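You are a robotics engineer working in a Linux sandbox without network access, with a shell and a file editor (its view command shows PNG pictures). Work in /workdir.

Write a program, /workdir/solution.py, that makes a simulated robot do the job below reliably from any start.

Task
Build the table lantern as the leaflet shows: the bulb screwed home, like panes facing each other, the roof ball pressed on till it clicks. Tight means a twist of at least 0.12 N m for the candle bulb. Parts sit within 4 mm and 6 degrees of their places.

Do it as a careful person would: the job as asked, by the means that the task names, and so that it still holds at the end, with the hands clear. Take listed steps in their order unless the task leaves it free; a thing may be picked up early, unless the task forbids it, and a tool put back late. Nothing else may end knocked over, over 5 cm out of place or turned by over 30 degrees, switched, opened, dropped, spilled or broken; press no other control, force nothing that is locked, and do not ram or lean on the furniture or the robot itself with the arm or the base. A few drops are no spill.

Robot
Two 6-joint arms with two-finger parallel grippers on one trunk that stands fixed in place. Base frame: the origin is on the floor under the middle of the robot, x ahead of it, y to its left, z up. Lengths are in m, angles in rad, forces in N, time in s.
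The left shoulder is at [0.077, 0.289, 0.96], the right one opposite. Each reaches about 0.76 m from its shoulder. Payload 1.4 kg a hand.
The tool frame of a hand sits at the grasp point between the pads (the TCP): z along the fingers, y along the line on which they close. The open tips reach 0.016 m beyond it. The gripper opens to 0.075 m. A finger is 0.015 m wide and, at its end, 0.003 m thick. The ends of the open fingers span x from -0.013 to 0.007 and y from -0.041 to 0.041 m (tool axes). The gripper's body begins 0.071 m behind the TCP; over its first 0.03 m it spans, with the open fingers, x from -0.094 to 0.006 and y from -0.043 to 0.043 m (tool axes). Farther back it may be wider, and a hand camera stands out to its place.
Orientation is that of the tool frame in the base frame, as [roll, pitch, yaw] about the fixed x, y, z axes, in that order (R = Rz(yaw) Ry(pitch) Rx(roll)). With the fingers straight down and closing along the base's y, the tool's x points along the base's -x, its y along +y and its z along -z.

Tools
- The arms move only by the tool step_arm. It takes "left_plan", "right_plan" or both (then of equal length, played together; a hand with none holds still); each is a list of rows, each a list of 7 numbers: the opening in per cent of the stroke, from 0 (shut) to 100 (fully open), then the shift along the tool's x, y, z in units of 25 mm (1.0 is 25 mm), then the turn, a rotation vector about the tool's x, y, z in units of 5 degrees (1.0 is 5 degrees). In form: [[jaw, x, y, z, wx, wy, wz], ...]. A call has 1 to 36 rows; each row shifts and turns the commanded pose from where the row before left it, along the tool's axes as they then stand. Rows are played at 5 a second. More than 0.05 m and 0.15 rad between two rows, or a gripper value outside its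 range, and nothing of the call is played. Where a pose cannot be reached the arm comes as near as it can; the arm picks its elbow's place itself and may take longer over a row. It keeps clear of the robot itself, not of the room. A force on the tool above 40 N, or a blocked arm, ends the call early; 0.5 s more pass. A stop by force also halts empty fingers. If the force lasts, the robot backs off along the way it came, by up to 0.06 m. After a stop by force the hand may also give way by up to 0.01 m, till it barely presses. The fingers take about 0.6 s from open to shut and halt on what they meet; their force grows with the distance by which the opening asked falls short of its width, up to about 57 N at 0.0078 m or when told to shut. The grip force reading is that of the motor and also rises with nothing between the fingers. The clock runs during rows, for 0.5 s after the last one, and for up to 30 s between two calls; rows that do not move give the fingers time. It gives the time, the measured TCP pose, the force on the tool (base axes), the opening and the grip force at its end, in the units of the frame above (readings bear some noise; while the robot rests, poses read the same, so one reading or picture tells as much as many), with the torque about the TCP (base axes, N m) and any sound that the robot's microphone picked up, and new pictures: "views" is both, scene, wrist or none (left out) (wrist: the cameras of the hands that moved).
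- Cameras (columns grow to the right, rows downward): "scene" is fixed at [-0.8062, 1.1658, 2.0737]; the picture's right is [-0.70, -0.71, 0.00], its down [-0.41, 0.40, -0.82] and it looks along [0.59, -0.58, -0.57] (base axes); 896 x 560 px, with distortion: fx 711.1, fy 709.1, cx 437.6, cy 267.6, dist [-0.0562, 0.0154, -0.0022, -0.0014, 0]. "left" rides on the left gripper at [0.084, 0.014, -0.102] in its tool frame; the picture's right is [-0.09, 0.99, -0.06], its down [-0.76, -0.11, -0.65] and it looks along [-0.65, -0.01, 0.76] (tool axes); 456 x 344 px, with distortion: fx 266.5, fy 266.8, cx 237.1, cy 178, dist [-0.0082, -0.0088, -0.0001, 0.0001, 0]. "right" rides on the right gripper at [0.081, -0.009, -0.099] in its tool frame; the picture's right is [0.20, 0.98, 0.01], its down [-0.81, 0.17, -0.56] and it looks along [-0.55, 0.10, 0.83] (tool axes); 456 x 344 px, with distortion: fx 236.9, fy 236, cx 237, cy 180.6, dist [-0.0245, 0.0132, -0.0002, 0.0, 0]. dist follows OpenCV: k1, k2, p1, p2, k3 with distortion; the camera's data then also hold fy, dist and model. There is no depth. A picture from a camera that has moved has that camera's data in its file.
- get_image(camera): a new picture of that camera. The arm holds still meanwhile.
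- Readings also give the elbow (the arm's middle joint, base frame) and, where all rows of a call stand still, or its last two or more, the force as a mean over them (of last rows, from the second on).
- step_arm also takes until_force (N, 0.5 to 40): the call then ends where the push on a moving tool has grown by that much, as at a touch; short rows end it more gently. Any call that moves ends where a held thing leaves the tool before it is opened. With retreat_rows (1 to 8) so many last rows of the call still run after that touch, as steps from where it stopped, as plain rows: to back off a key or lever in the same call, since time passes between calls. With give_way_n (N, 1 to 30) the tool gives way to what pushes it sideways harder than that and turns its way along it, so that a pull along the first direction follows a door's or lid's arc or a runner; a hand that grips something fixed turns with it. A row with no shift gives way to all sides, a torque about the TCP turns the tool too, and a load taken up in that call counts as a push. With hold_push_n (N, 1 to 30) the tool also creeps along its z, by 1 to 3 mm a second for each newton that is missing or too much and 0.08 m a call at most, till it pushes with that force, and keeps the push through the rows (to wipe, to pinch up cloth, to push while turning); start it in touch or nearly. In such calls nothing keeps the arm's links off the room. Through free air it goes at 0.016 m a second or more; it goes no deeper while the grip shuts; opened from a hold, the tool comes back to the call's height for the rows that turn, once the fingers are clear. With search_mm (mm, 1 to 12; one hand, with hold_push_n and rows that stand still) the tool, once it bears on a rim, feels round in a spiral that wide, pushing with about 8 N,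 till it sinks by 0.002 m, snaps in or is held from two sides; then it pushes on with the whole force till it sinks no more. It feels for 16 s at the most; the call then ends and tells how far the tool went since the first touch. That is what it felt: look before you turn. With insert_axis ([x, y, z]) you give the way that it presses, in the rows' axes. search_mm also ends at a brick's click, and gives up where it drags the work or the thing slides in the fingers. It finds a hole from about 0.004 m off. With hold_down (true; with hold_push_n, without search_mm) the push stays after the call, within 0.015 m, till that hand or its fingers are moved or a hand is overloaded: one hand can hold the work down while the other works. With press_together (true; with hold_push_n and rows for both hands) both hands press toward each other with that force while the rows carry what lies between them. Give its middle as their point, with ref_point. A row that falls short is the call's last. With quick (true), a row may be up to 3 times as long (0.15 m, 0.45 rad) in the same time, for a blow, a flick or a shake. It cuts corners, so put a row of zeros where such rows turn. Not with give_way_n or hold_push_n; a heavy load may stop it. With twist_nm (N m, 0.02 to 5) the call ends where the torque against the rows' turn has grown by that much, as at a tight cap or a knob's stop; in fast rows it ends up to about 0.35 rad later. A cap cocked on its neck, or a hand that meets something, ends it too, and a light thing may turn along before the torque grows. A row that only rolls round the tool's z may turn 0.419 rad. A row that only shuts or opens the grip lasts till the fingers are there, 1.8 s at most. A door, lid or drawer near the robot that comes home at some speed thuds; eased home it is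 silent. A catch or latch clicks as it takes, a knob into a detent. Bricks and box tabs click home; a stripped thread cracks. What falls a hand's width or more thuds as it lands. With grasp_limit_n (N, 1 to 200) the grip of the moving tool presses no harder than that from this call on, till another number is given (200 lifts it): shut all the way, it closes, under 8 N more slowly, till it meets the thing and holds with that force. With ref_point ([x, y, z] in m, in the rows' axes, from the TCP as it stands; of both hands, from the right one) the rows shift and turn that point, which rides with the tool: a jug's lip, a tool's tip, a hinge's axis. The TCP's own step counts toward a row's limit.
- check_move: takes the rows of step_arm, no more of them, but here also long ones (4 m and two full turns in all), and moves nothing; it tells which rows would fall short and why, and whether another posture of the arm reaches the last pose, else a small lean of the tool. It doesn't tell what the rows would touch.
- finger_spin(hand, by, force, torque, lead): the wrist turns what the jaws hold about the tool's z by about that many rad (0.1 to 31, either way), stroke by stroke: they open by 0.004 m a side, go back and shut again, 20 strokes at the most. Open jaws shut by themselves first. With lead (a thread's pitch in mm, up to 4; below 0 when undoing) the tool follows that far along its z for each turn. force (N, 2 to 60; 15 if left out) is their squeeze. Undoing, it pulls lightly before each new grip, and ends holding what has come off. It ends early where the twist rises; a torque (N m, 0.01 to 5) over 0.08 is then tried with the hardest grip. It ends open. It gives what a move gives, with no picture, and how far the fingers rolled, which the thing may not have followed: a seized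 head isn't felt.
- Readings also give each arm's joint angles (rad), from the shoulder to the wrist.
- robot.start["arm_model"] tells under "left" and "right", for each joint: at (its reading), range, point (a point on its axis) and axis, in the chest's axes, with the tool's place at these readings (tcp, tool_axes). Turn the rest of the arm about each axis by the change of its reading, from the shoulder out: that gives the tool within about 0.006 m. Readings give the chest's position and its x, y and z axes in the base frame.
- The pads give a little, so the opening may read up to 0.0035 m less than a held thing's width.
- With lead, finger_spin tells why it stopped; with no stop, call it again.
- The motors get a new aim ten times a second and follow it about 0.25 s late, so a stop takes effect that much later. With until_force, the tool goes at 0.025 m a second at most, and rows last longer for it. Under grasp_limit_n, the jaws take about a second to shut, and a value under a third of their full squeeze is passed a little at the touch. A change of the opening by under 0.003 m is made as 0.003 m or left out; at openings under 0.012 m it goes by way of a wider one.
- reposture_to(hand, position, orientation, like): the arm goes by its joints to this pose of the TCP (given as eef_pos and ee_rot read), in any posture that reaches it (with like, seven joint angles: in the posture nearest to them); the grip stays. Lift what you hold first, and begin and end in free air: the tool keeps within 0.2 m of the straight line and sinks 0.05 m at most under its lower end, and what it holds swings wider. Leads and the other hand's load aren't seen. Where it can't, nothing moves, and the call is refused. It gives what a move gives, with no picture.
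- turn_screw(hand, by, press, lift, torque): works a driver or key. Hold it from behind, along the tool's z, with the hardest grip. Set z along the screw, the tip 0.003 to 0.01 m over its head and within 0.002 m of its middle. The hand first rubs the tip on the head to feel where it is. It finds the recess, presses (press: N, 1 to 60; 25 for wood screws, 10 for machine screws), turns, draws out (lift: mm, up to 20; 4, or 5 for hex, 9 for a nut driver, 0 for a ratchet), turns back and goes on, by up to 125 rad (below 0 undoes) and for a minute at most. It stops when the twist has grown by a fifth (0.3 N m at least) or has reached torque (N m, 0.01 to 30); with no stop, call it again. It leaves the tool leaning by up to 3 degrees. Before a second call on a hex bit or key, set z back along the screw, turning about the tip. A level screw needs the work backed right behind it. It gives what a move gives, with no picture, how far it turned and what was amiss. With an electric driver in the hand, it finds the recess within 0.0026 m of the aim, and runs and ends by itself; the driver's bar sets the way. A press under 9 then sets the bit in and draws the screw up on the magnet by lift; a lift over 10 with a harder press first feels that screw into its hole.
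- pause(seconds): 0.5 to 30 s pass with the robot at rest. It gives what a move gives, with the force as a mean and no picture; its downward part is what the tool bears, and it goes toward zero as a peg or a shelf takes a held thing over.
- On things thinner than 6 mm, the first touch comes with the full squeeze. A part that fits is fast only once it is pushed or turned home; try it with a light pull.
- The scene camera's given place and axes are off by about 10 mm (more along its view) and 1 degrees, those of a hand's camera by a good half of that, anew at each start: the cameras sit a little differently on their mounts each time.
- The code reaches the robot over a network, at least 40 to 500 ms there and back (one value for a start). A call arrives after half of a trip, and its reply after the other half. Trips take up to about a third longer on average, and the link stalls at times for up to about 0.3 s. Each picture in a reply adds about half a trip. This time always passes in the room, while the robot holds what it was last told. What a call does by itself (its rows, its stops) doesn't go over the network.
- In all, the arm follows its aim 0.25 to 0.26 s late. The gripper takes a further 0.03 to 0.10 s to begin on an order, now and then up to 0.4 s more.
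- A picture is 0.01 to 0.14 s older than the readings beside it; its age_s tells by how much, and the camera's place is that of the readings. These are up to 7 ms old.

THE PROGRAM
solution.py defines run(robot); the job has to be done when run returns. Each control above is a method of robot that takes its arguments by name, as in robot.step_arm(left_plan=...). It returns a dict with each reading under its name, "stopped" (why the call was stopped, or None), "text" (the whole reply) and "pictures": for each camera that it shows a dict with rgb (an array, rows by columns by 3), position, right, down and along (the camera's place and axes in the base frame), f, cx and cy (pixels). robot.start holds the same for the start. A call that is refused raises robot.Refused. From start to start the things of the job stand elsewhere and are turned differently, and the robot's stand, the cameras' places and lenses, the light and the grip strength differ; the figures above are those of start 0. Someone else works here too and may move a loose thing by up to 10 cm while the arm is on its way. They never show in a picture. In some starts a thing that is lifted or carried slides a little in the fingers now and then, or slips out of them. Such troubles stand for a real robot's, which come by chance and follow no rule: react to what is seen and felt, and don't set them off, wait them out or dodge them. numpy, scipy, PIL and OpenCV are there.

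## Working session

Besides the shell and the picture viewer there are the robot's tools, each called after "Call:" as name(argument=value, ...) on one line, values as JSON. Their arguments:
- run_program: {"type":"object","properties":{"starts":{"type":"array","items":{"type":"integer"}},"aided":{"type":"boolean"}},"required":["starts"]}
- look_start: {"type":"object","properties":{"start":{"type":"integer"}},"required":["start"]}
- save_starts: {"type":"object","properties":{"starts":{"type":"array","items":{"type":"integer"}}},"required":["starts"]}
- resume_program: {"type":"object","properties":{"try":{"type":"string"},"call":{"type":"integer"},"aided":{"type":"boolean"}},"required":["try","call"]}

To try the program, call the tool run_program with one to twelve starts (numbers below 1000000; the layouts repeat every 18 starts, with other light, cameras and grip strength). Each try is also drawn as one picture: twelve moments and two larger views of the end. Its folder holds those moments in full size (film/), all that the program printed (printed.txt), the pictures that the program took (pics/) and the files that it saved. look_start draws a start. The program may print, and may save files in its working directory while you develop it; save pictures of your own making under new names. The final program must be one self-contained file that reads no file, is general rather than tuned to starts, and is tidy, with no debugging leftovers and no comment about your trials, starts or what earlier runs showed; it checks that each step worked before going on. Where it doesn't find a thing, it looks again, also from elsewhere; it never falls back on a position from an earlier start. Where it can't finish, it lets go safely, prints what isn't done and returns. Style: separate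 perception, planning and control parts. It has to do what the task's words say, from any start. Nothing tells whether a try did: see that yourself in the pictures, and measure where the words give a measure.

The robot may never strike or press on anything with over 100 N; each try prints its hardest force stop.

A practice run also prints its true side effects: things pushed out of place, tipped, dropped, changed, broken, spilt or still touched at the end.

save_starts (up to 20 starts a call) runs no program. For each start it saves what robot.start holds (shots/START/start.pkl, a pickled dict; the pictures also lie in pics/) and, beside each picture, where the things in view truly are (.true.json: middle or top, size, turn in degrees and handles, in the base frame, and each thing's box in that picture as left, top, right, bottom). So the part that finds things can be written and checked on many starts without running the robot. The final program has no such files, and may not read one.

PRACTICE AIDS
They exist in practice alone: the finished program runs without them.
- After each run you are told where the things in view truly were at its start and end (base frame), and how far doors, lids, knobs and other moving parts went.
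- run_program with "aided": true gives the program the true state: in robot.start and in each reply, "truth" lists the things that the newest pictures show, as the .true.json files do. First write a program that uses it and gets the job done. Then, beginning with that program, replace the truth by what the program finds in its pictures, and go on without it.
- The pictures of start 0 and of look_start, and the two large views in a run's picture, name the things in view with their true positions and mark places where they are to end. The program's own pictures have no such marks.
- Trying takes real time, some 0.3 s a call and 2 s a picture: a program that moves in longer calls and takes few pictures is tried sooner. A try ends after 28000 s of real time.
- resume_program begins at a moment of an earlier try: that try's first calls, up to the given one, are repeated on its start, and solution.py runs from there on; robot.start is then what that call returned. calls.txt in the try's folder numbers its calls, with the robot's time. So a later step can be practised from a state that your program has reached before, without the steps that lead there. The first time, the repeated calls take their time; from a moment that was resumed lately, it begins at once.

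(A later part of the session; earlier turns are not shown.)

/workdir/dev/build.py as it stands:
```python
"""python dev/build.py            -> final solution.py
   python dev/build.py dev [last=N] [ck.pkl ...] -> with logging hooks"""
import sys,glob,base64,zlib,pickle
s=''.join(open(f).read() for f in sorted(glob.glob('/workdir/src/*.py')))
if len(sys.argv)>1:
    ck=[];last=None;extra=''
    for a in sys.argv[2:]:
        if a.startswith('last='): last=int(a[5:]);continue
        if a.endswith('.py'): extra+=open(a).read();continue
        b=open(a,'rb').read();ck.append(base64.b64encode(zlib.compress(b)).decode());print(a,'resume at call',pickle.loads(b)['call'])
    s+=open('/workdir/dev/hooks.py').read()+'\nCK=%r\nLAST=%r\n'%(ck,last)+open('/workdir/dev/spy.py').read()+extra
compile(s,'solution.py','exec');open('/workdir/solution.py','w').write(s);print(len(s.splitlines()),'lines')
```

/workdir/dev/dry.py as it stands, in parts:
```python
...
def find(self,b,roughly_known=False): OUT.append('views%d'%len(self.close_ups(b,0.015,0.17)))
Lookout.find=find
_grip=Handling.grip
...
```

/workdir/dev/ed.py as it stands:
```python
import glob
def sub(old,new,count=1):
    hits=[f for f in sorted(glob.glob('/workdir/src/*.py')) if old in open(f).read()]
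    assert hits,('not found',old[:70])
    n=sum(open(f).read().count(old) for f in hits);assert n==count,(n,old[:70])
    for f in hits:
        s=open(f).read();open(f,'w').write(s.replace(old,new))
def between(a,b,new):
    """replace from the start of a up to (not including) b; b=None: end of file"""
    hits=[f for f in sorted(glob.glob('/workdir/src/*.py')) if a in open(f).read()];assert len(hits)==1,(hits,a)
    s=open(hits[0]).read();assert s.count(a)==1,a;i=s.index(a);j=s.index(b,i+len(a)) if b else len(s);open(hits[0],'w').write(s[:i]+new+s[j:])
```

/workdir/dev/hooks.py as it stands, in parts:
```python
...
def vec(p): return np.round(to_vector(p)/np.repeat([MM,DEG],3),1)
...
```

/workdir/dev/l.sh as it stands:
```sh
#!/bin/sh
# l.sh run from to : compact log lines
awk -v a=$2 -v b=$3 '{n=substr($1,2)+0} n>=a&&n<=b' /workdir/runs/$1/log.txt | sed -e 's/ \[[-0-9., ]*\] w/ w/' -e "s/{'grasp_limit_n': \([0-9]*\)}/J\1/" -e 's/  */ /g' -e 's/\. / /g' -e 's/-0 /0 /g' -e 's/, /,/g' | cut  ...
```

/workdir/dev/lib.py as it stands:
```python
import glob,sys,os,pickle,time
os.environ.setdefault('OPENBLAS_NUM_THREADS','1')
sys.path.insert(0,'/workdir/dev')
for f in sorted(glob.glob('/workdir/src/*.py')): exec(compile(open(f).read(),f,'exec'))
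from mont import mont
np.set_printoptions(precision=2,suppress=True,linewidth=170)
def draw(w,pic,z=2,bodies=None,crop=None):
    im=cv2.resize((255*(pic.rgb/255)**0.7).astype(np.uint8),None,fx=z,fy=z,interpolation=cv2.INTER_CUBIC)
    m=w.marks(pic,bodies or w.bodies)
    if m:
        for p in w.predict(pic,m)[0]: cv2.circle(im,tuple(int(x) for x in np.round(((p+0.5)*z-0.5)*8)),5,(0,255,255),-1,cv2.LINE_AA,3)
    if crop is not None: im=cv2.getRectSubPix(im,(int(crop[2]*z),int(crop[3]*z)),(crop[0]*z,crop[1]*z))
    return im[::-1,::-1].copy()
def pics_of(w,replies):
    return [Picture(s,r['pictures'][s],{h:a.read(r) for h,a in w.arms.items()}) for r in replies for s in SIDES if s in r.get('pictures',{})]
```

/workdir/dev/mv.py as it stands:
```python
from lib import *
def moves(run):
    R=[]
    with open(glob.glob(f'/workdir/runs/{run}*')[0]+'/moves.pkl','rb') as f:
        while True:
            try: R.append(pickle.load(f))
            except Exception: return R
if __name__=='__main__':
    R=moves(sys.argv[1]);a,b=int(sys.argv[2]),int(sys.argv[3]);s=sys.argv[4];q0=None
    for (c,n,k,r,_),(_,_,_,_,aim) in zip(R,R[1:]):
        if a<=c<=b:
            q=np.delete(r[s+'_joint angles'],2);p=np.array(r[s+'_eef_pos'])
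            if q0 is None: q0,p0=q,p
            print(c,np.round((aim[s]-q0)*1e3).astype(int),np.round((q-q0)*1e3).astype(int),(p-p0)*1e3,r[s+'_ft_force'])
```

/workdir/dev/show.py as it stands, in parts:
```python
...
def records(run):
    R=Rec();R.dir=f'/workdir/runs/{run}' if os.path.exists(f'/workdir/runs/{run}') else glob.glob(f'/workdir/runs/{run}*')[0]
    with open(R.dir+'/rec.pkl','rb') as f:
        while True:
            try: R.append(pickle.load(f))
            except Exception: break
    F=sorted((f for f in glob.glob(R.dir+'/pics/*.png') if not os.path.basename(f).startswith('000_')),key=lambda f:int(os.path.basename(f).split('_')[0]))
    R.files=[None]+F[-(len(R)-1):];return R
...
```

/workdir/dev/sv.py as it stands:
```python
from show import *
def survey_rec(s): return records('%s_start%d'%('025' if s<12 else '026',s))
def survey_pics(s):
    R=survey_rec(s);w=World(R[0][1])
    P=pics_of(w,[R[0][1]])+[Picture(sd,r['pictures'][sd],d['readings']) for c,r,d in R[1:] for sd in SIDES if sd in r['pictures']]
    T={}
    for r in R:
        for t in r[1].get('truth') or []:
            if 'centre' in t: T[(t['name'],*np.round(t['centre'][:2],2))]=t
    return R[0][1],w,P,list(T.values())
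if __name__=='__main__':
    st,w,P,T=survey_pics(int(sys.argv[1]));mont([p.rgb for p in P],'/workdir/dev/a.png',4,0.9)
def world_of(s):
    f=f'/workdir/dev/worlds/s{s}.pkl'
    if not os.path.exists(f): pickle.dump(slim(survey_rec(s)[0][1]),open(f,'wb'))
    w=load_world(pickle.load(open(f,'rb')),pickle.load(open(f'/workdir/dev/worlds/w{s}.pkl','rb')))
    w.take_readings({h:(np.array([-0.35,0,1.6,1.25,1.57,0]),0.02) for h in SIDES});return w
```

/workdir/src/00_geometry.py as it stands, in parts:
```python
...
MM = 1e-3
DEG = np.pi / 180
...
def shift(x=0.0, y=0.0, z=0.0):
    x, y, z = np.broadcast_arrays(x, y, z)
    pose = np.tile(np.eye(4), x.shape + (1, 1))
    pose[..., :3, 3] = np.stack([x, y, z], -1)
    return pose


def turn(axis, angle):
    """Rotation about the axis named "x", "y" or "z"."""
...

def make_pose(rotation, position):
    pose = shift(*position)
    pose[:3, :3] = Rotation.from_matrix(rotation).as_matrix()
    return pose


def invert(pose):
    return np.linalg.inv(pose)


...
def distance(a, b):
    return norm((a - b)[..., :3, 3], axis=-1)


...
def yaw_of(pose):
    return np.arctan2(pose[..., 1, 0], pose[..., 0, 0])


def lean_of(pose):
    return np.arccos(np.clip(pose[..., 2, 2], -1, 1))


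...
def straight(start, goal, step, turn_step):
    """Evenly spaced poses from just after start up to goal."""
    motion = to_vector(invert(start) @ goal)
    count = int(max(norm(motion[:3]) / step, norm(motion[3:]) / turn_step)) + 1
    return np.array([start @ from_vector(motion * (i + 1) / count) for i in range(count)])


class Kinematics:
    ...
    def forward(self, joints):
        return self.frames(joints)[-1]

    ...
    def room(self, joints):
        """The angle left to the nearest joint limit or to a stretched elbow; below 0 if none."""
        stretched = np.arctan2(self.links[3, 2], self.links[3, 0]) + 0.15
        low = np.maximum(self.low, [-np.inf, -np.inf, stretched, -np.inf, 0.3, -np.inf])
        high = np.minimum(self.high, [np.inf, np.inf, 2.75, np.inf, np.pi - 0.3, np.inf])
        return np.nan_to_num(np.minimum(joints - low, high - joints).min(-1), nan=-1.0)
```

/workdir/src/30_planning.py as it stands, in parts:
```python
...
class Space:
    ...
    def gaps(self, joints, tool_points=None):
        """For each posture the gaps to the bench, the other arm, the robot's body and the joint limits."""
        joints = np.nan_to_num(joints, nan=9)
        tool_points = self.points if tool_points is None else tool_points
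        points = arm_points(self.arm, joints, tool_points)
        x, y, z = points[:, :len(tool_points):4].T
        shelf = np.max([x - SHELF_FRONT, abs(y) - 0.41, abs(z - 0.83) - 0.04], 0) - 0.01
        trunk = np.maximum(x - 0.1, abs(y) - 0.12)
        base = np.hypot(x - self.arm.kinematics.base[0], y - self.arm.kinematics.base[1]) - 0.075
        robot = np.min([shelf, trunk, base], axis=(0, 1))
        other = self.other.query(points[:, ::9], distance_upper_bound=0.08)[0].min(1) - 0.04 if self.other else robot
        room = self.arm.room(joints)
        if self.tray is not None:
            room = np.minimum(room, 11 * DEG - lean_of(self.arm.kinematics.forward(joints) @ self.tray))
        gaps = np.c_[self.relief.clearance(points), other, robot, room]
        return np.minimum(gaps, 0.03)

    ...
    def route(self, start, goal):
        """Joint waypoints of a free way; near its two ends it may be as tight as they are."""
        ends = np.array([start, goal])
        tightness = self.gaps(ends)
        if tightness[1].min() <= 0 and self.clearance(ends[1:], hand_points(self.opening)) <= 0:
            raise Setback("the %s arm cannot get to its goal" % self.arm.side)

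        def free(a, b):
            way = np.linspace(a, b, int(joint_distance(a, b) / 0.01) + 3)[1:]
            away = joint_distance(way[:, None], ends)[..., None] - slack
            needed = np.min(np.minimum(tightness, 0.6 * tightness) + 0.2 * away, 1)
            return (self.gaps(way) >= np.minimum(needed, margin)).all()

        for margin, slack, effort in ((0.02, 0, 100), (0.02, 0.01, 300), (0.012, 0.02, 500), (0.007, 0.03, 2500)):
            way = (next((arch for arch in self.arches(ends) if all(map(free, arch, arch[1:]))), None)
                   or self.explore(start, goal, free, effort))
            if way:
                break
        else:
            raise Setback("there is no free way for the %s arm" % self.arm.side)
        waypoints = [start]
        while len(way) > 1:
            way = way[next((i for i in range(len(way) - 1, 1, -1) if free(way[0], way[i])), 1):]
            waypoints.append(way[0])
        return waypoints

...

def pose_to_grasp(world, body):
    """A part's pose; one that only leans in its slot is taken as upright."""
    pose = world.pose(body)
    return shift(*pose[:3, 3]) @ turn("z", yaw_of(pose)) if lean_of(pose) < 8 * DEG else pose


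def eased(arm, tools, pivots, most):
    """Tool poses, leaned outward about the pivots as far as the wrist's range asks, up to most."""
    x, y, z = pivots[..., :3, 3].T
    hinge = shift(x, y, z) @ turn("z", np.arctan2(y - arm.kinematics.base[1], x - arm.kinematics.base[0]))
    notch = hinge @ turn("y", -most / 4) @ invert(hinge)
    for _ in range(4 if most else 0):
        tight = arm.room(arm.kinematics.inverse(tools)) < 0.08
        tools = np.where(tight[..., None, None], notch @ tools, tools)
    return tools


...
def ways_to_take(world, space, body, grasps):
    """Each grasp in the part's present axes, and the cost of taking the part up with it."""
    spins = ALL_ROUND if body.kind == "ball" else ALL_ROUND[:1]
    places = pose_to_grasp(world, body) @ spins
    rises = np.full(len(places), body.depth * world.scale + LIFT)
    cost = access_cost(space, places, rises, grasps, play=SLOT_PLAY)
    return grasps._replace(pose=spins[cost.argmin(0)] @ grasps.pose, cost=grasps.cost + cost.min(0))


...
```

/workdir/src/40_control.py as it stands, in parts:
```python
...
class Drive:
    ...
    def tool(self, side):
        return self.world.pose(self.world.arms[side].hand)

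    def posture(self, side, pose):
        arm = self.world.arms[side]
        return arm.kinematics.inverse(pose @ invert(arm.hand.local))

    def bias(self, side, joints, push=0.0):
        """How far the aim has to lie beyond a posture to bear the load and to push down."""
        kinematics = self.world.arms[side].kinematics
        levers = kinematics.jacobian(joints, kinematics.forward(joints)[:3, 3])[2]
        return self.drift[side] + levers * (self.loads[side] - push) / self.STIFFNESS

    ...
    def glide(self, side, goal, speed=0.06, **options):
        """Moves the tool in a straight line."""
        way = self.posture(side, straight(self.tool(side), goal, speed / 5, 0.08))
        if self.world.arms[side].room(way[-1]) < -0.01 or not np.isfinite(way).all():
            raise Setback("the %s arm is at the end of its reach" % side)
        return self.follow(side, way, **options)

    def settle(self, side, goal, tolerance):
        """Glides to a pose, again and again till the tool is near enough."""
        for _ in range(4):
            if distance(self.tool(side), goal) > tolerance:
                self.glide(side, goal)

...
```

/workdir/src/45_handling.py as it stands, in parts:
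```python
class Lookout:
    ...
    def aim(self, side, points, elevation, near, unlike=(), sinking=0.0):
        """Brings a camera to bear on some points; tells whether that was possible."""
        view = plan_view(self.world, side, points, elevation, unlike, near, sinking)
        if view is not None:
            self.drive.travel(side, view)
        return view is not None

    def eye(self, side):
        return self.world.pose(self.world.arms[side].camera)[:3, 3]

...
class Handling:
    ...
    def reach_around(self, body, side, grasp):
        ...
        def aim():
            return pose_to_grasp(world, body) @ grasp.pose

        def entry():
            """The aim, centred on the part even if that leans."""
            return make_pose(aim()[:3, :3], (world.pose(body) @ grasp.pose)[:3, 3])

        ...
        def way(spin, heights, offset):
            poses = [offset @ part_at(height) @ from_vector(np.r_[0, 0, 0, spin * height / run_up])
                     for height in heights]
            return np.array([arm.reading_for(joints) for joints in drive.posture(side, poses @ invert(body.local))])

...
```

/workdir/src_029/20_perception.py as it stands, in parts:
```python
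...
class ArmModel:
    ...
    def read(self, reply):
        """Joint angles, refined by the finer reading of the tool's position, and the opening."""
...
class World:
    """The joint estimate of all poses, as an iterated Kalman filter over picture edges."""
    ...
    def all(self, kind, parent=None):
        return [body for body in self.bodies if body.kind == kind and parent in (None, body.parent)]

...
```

```bash
cd /workdir/dev && sed -i 's/^Lookout.find=find/Lookout.examine=find/' dry.py && (timeout 560 python dry.py 0 1 2 3 4 5 6 7 8 > o1.txt 2>&1 & timeout 560 python dry.py 9 10 11 12 13 14 15 16 17 > o2.txt 2>&1; wait); cat o1.txt o2.txt | sed 's/([0-9]*)//g; s/>pl//g' | grep -v "is built" | cut -c1-210
```

```text
0 49s sim 1362 calls 458 frL25 plL1>ta frR35>ta buL20 poL7 poL7 poL7 poL7 paR23 paR30 paR23 paR23 frL25 roR20 views3 baR18>ta views3 baR16>ro baL1
1 38s sim 1271 calls 430 frR25 plR1>ta frR15>ta buR11 poL14 poL7 poL7 poR15 paR23 paR30 paR30 paR30 frR29 roR15 views3 baL17>ro baR4
2 30s sim 1294 calls 437 frR25 plR20>ta frR30>ta buL10 poL15 poL15 poR22 poL22 paR22 paR22 paR30 paR22 frR10 roR20 views3 baL3>ro baR5
3 41s sim 1349 calls 451 frR25 plR30>ta frR35>ta buL0 i13 poL14 poL14 poL22 poL15 paR30 paR30 paR30 paR38 frR15 roR25 views3 baL11>ro baR15
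4 30s sim 1271 calls 431 frR30 plR30>ta frR35>ta buL10 poL7 poL7 poL7 poL15 paR23 paR30 paR30 paR30 frR29 roR20 views3 baR26>ro baL10
5 53s sim 1477 calls 479 frR30 plR0>ta frR35>ta buL11 i14 i14 poL15 poL7 poL7 poR15 paR23 paR30 paR23 paR23 frR30 roR0 views3 baR18>ta views3 baR15>ro baR10
6 49s sim 1451 calls 483 frL30 plL0>ta frL30>ta buL1 poL7 poL7 poL7 poL15 paR23 paL60>pa paR30 paR23 paR30 frL30 roR20 views3 baR35>ta views3 baR16>ro baL10
7 51s sim 1419 calls 470 frR25 plR20>ta frL15>ta buL0 i14 poL15 poL7 poL7 poL15 paR23 paR30 paR23 paR23 frL40 roR20 views3 baR13>ta views3 baR21>ro baR5
8 44s sim 1393 calls 466 frR25 plR0>ta frR35>ta buR19 poR7 poR7 poR7 poR7 paR23 paR23 paR23 paR37 frR30 roR15 views3 baR25>ta views3 baR30>ro baR10
9 49s sim 1448 calls 478 frL35 plR30>ta frR30>ta buL1 i12 i15 poL22 poL22 poL37 poL0 poL45 poL0 paL23 paR37 paR30 paR45 frR25 roR30 views3 baR2>ro baL5
10 48s sim 1483 calls 492 frR30 plL30>ta frR35>ta buL1 i13 poL15 poL22 poL30 poL0 poL37 poL7 paR22 paR37 paR30 paL23 frR30 roR40 views3 baR1>ta views3 baR26>ro baL0
11 41s sim 1399 calls 477 frR25 plR20>ta frR30>ta buL10 i14 poL22 poL22 poL22 poL37 poR7 paR22 paR30 paR30 paR22 frR15 roR20 views3 baL9>ta views3 baL1>ro baR5
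  gaps [[ 4.   30.    7.22 30.  ]
 [14.   30.   30.   30.  ]] [393.4 -57.7 972.3  18.3 139.3  -6.7] [0.78 0.27 1.61 0.86 2.16 0.92]
the roof: there is no free way for the right arm
  gaps [[ 4.   30.    7.22 30.  ]
 [14.   30.   30.   30.  ]] [393.4 -57.7 972.3  18.3 139.3  -6.7] [0.78 0.27 1.61 0.86 2.16 0.92]
the roof: there is no free way for the right arm
  gaps [[ 4.   30.    7.22 30.  ]
 [14.   30.   30.   30.  ]] [ 536.6 -225.7  811.1  -45.4  134.    16.7] [ 0.07  0.62  1.81  0.1   1.21 -0.47]
the roof: there is no free way for the right arm
  gaps [[ 4.   30.    7.22 30.  ]
 [14.   30.   30.   30.  ]] [393.4 -57.7 972.3  18.3 139.3  -6.7] [0.78 0.27 1.61 0.86 2.16 0.92]
the roof: there is no free way for the right arm
  gaps [[ 4.   30.    7.22 30.  ]
 [14.   30.   30.   30.  ]] [ 536.6 -225.7  811.1  -45.4  134.    16.7] [ 0.07  0.62  1.81  0.1   1.21 -0.47]
clearing the hands: there is no free way for the right arm
Not done: the roof, pressing the roof ball on
12 141s sim 1376 calls 454 frR25 plR0>ta frR30>ta buL20 i16 i11 i12 poL45 poR7 poL45 poR7 poR45 poR7 poR45 poR0 paR15 paR30 paR15 paR30 frR25 roR40>ta
13 59s sim 1439 calls 473 frR25 plR10>ta frR35>ta buL1 i14 poL15 poL15 poL15 poR15 paR30 paR23 paR30 paR30 frR30 roR15 views3 baR3>ta views3 baR21>ro baR10
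14 55s sim 1353 calls 459 frR25 plL9>ta frL35>ta buL10 poL14 poL7 poL7 poL15 paR15 paR23 paR23 paR30 frL25 roR20 views3 baR23>ta views3 baR21>ro baR4
15 39s sim 1314 calls 437 frR30 plR20>ta frR35>ta buL10 poL15 poL7 poL7 poL15 paR30 paR38 paR30 paR23 frL30 roR20 views3 baR31>ro baR5
16 38s sim 1345 calls 441 frR25 plR0>ta frR35>ta buL0 poL15 poL15 poL15 poR15 paR23 paR23 paR23 paR23 frR25 roR10 views3 baL22>ro baR5
amber pane 2: the left arm is at the end of its reach
amber pane 2: the left arm is at the end of its reach
17 33s sim 1404 calls 472 frL25 plL30>ta frL35>ta buL0 i13 poL15 poL22 poL30 poL0 poL37 poL7 paL23 paL30 paL30 paL45 paR45 paR45 frR40 roL20 views3 baR4>ro baL10
```

```bash
cd /workdir/dev && W=130 ./l.sh 028_start5 501 507 | head -8; python show.py 028_start5 1 0.7 505
```

```text
[501]  r 20 t1242 [ 502 -112.7 996.8] [-10.1,-5.2,-5.5] w4.4 0.0
[502]  r 20 t1246 [ 566.3 -148.4 806.2] [-6.8,-0.6,0.7] w4.4 0.0
[503] look r scen 0.77/8 LOST:ball
[504]  r 30 t1253 [ 555.4 -155.7 797.9] [10.8,3.3,-1.3] w4.4 0.1
[505] look r scen 0.22/36 LOST:ball
[506]  r 28 t1260 [ 546.8 -174.1 796.1] [0.2,0.4,1.2] w4.4 0.0
[507] look r scen 0.96/22 LOST:ball
[507] choose ball 0.23 0.23 0.31 0.34 0.40 0.27 0.33 0.32 0.26 0.27 0.58 0.17 0.28 -> 34.3 [ 562.9 -133.4 748.8 44.4 78.5 -47.9]
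```

View /workdir/dev/a.png

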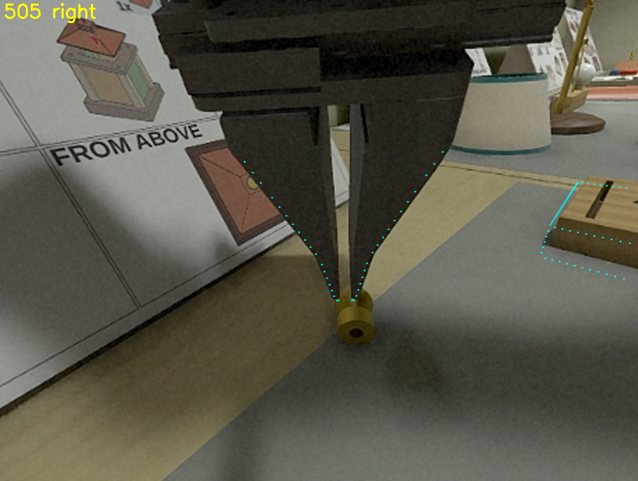

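```bash
cd /workdir/dev && python - <<'E'
from show import *
from mv import moves
for n in ['028_start5']+[os.path.basename(d) for d in sorted(glob.glob('/workdir/runs/029_*'))]:
    R=records(n);w=World(R[0][1]);M={m[0]:m[3] for m in moves(n)};out=[]
    for c,r,_ in R[1:]:
        s=list(r['pictures'])[0];a=w.arms[s]
        if c-1 in M:
            d=a.read(r)[0]-a.read(M[c-1])[0]
            if abs(d).max()>0.006 or (n,c)==('028_start5',505): out.append((c,np.round(d*1e3).astype(int).tolist()))
    print(n,out[:4],len(out))
    if n=='028_start5':
        for m in moves(n):
            if m[0] in (502,504,506): print(m[0],np.delete(m[3]['right_joint angles'],2),m[4]['right'],m[3]['right_wrist_torque'])
E
```

```text
Traceback (most recent call last):
  File "<stdin>", line 8, in <module>
  File "/workdir/src/20_perception.py", line 109, in read
    joints = np.delete(reply[self.side + "_joint angles"], 2)
                       ~~~~~^^^^^^^^^^^^^^^^^^^^^^^^^^^^^
KeyError: 'left_joint angles'
```

```bash
cd /workdir/dev && python - <<'E'
from show import *
from mv import moves
for n in ['028_start5']+[os.path.basename(d) for d in sorted(glob.glob('/workdir/runs/029_*'))]:
    R=records(n);w=World(R[0][1]);M={m[0]:m[3] for m in moves(n)};out=[]
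    for c,r,_ in R[1:]:
        s=list(r['pictures'])[0];a=w.arms[s];p=r['pictures'][s]
        last=M[max(k for k in M if k<c)]
        d=vec(invert(a.kinematics.forward(a.read(last)[0])@a.camera.local)@make_pose(np.c_[p['right'],p['down'],p['along']],p['position']))
        if norm(d[:3])>1.2 or norm(d[3:])>0.45 or (n,c)==('028_start5',505): out.append((c,round(norm(d[:3]),1),round(norm(d[3:]),1)))
    print(n,str(out[:4]).replace('np.float64',''),len(out))
    if n=='028_start5':
        print(r.keys(),p.keys())
        for m in moves(n):
            if m[0] in (502,504,506): print(m[0],np.delete(m[3]['right_joint angles'],2),m[4]['right'],m[3]['right_wrist_torque'])
E
```

```text
028_start5 [(505, (0.4), (0.1))] 1
dict_keys(['stopped', 'text', 'taken', 'truth', 'pictures']) dict_keys(['position', 'right', 'down', 'along', 'f', 'cx', 'cy', 'fy', 'dist', 'model', 'age_s'])
502 [ 0.29  1.04  0.96  0.84  1.5  -0.26] [ 0.39  0.55  1.08  1.02  1.49 -0.37] [0.0, 0.01, -0.04]
504 [0.31 1.26 0.53 1.33 1.91 1.3 ] [ 0.28  1.04  0.96  0.84  1.5  -0.26] [0.06, 0.06, 0.04]
506 [0.12 0.97 1.17 0.97 1.41 1.92] [0.31 1.25 0.54 1.33 1.92 1.31] [-0.06, 0.02, 0.02]
029_start19 [] 0
029_start21 [] 0
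029_start25 [] 0
029_start27 [] 0
029_start28 [(74, (1.5), (0.3))] 1
029_start29 [(283, (1.3), (0.1)), (433, (2.3), (0.4))] 2
029_start30 [(46, (1.3), (0.3))] 1
029_start31 [] 0
029_start32 [] 0
029_start33 [] 0
029_start34 [] 0
029_start35 [] 0
```

```bash
cd /workdir/dev && python - <<'E'
from ed import *
sub("abs(z - 0.83) - 0.04], 0) - 0.01","abs(z - 0.83) - 0.04], 0) - 5 * MM")
sub('''        for margin, slack, effort in ((0.02, 0, 100), (0.02, 0.01, 300), (0.012, 0.02, 500), (0.007, 0.03, 2500)):
''','''        for margin, slack, effort in ((0.02, 0, 100), (0.02, 0.01, 300), (0.012, 0.02, 500),
                                      (0.007, 0.03, 1500), (0.0015, 0.05, 1500)):
''')
sub('''        way = self.posture(side, straight(self.tool(side), goal, speed / 5, 0.08))
        if self.world.arms[side].room(way[-1]) < -0.01 or not np.isfinite(way).all():''','''        way = self.posture(side, straight(self.tool(side), goal, speed / 5, 0.08))
        if not self.reaches(side, goal) or not np.isfinite(way).all():''')
sub('''    def bias(self, side, joints, push=0.0):''','''    def reaches(self, side, pose):
        return self.world.arms[side].room(self.posture(side, pose)) > -0.02

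    def bias(self, side, joints, push=0.0):''')
sub("            if distance(self.tool(side), goal) > tolerance:","            if distance(self.tool(side), goal) > tolerance and self.reaches(side, goal):")
E
(timeout 560 python dry.py 12 j4=4 12 9 10 17 > o1.txt 2>&1 & timeout 560 python dry.py 17 j4=-4 12 9 10 17 > o2.txt 2>&1; wait); cat o1.txt o2.txt | sed 's/([0-9]*)//g; s/>pl//g' | grep -v "is built" | cut -c1-210
```

```text
12 61s sim 1558 calls 508 frR25 plR0>ta frR30>ta buL20 i16 i11 i12 poL45 poR7 poL45 poR7 poR45 poR0 poR45 poR7 paR15 paR30 paR15 paR30 frR25 roR40 views3 baR12>ro baR5
12 61s sim 1578 calls 510 frR25 plR0>ta frR30>ta buL11 i16 i11 i12 poL45 poR0 poL45 poL0 poR45 poR0 poR45 poR7 paR15 paR30 paR15 paR23 frR25 roR40 views3 baR17>ro baR5
9 52s sim 1457 calls 479 frL35 plR30>ta frR30>ta buL1 i12 i15 poL15 poL22 poL37 poL0 poL45 poL0 paL16 paR37 paR30 paR45 frR25 roR30 views3 baR2>ro baL10
10 52s sim 1483 calls 492 frR30 plL30>ta frR35>ta buL1 i13 poL15 poL22 poL30 poL0 poL37 poL7 paR22 paR37 paR30 paL23 frR30 roR35 views3 baR1>ta views3 baR26>ro baL0
amber pane 2: the left arm is at the end of its reach
amber pane 2: the left arm is at the end of its reach
17 32s sim 1407 calls 473 frL25 plL30>ta frL35>ta buL0 i13 poL15 poL22 poL30 poL0 poL37 poL7 paL23 paL30 paL30 paL45 paR45 paR45 frR40 roL15 views3 baR4>ro baL10
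amber pane 2: the left arm is at the end of its reach
amber pane 2: the left arm is at the end of its reach
17 32s sim 1404 calls 472 frL25 plL30>ta frL35>ta buL0 i13 poL15 poL22 poL30 poL0 poL37 poL7 paL23 paL30 paL30 paL45 paR45 paR45 frR40 roL20 views3 baR4>ro baL10
12 60s sim 1585 calls 514 frR25 plR0>ta frR30>ta buL20 i16 i11 i12 poL45 poR7 poL45 poL8 poR45 poR0 poR45 poR7 paR22 paR30 paR15 paR23 frR25 roR40 views3 baR12>ro baR5
9 50s sim 1451 calls 479 frL35 plR30>ta frR30>ta buL1 i12 i15 poL22 poL22 poL37 poL0 poL45 poL7 paL23 paR45 paR30 paR45 frR25 roR30 views3 baR2>ro baL5
10 50s sim 1491 calls 493 frR30 plL30>ta frR35>ta buL1 i13 poL15 poL22 poL30 poL0 poL37 poR8 paR30 paR37 paR30 paL23 frR30 roR35 views3 baR1>ta views3 baR26>ro baL0
17 32s sim 1392 calls 466 frL25 plL30>ta frL35>ta buL0 i13 poL15 poL22 poL30 poL0 poL37 poL7 paL30 paL38 paR45 paR45 frR40 roL20 views3 baR4>ro baL5
```

```bash
cd /workdir/dev && python - <<'E'
from ed import *
between('''def pose_to_grasp(world, body):''','''def eased(''','''def pose_to_grasp(world, body, pivot=np.eye(4)):
    """A part's pose; one that only leans in its slot is taken as set upright about the pivot."""
    pose = world.pose(body)
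    upright = turn("z", yaw_of(pose))
    return shift(*((pose - upright) @ pivot)[:3, 3]) @ upright if lean_of(pose) < 8 * DEG else pose


''')
sub("places = pose_to_grasp(world, body) @ spins","places = pose_to_grasp(world, body, grasps.pose.mean(0)) @ spins")
sub("            return make_pose(aim()[:3, :3], (world.pose(body) @ grasp.pose)[:3, 3])","            return pose_to_grasp(world, body, grasp.pose) @ grasp.pose")
E
(timeout 560 python dry.py 17 9 > o1.txt 2>&1 & timeout 560 python t10.py 029_start27 029_start32 029_start35 > o2.txt 2>&1; wait); cat o1.txt o2.txt | sed 's/([0-9]*)//g; s/>pl//g; s/np.float64//g' | grep -v "is built" | cut -c1-210; cd ..; python dev/build.py dev
```

```text
17 32s sim 1387 calls 465 frL25 plL30>ta frL35>ta buL0 i13 poL15 poL22 poL30 poL0 poL37 poL7 paL15 paL45 paR45 paR45 frR40 roL20 views3 baR4>ro baL10
9 50s sim 1449 calls 478 frL35 plR30>ta frR30>ta buL1 i12 i15 poL22 poL22 poL37 poL0 poL45 poL0 paL23 paR37 paR30 paR45 frR25 roR30 views3 baR2>ro baL5
029_start27 True 30s [-5. -5. -5. -5.] [(3, (2.1)), (0, (6.6)), (2, (0.9)), (3, (0.4))] 0.85 False
029_start32 True 28s [-6. -6. -6. -7.] [(3, (6.5)), (0, (5.8)), (2, (0.7)), (3, (4.2))] 0.84 False
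029_start35 True 24s [7. 6. 5. 6.] [(3, (1.6)), (0, (5.5)), (2, (0.6)), (3, (0.1))] 0.83 False
2628 lines
```

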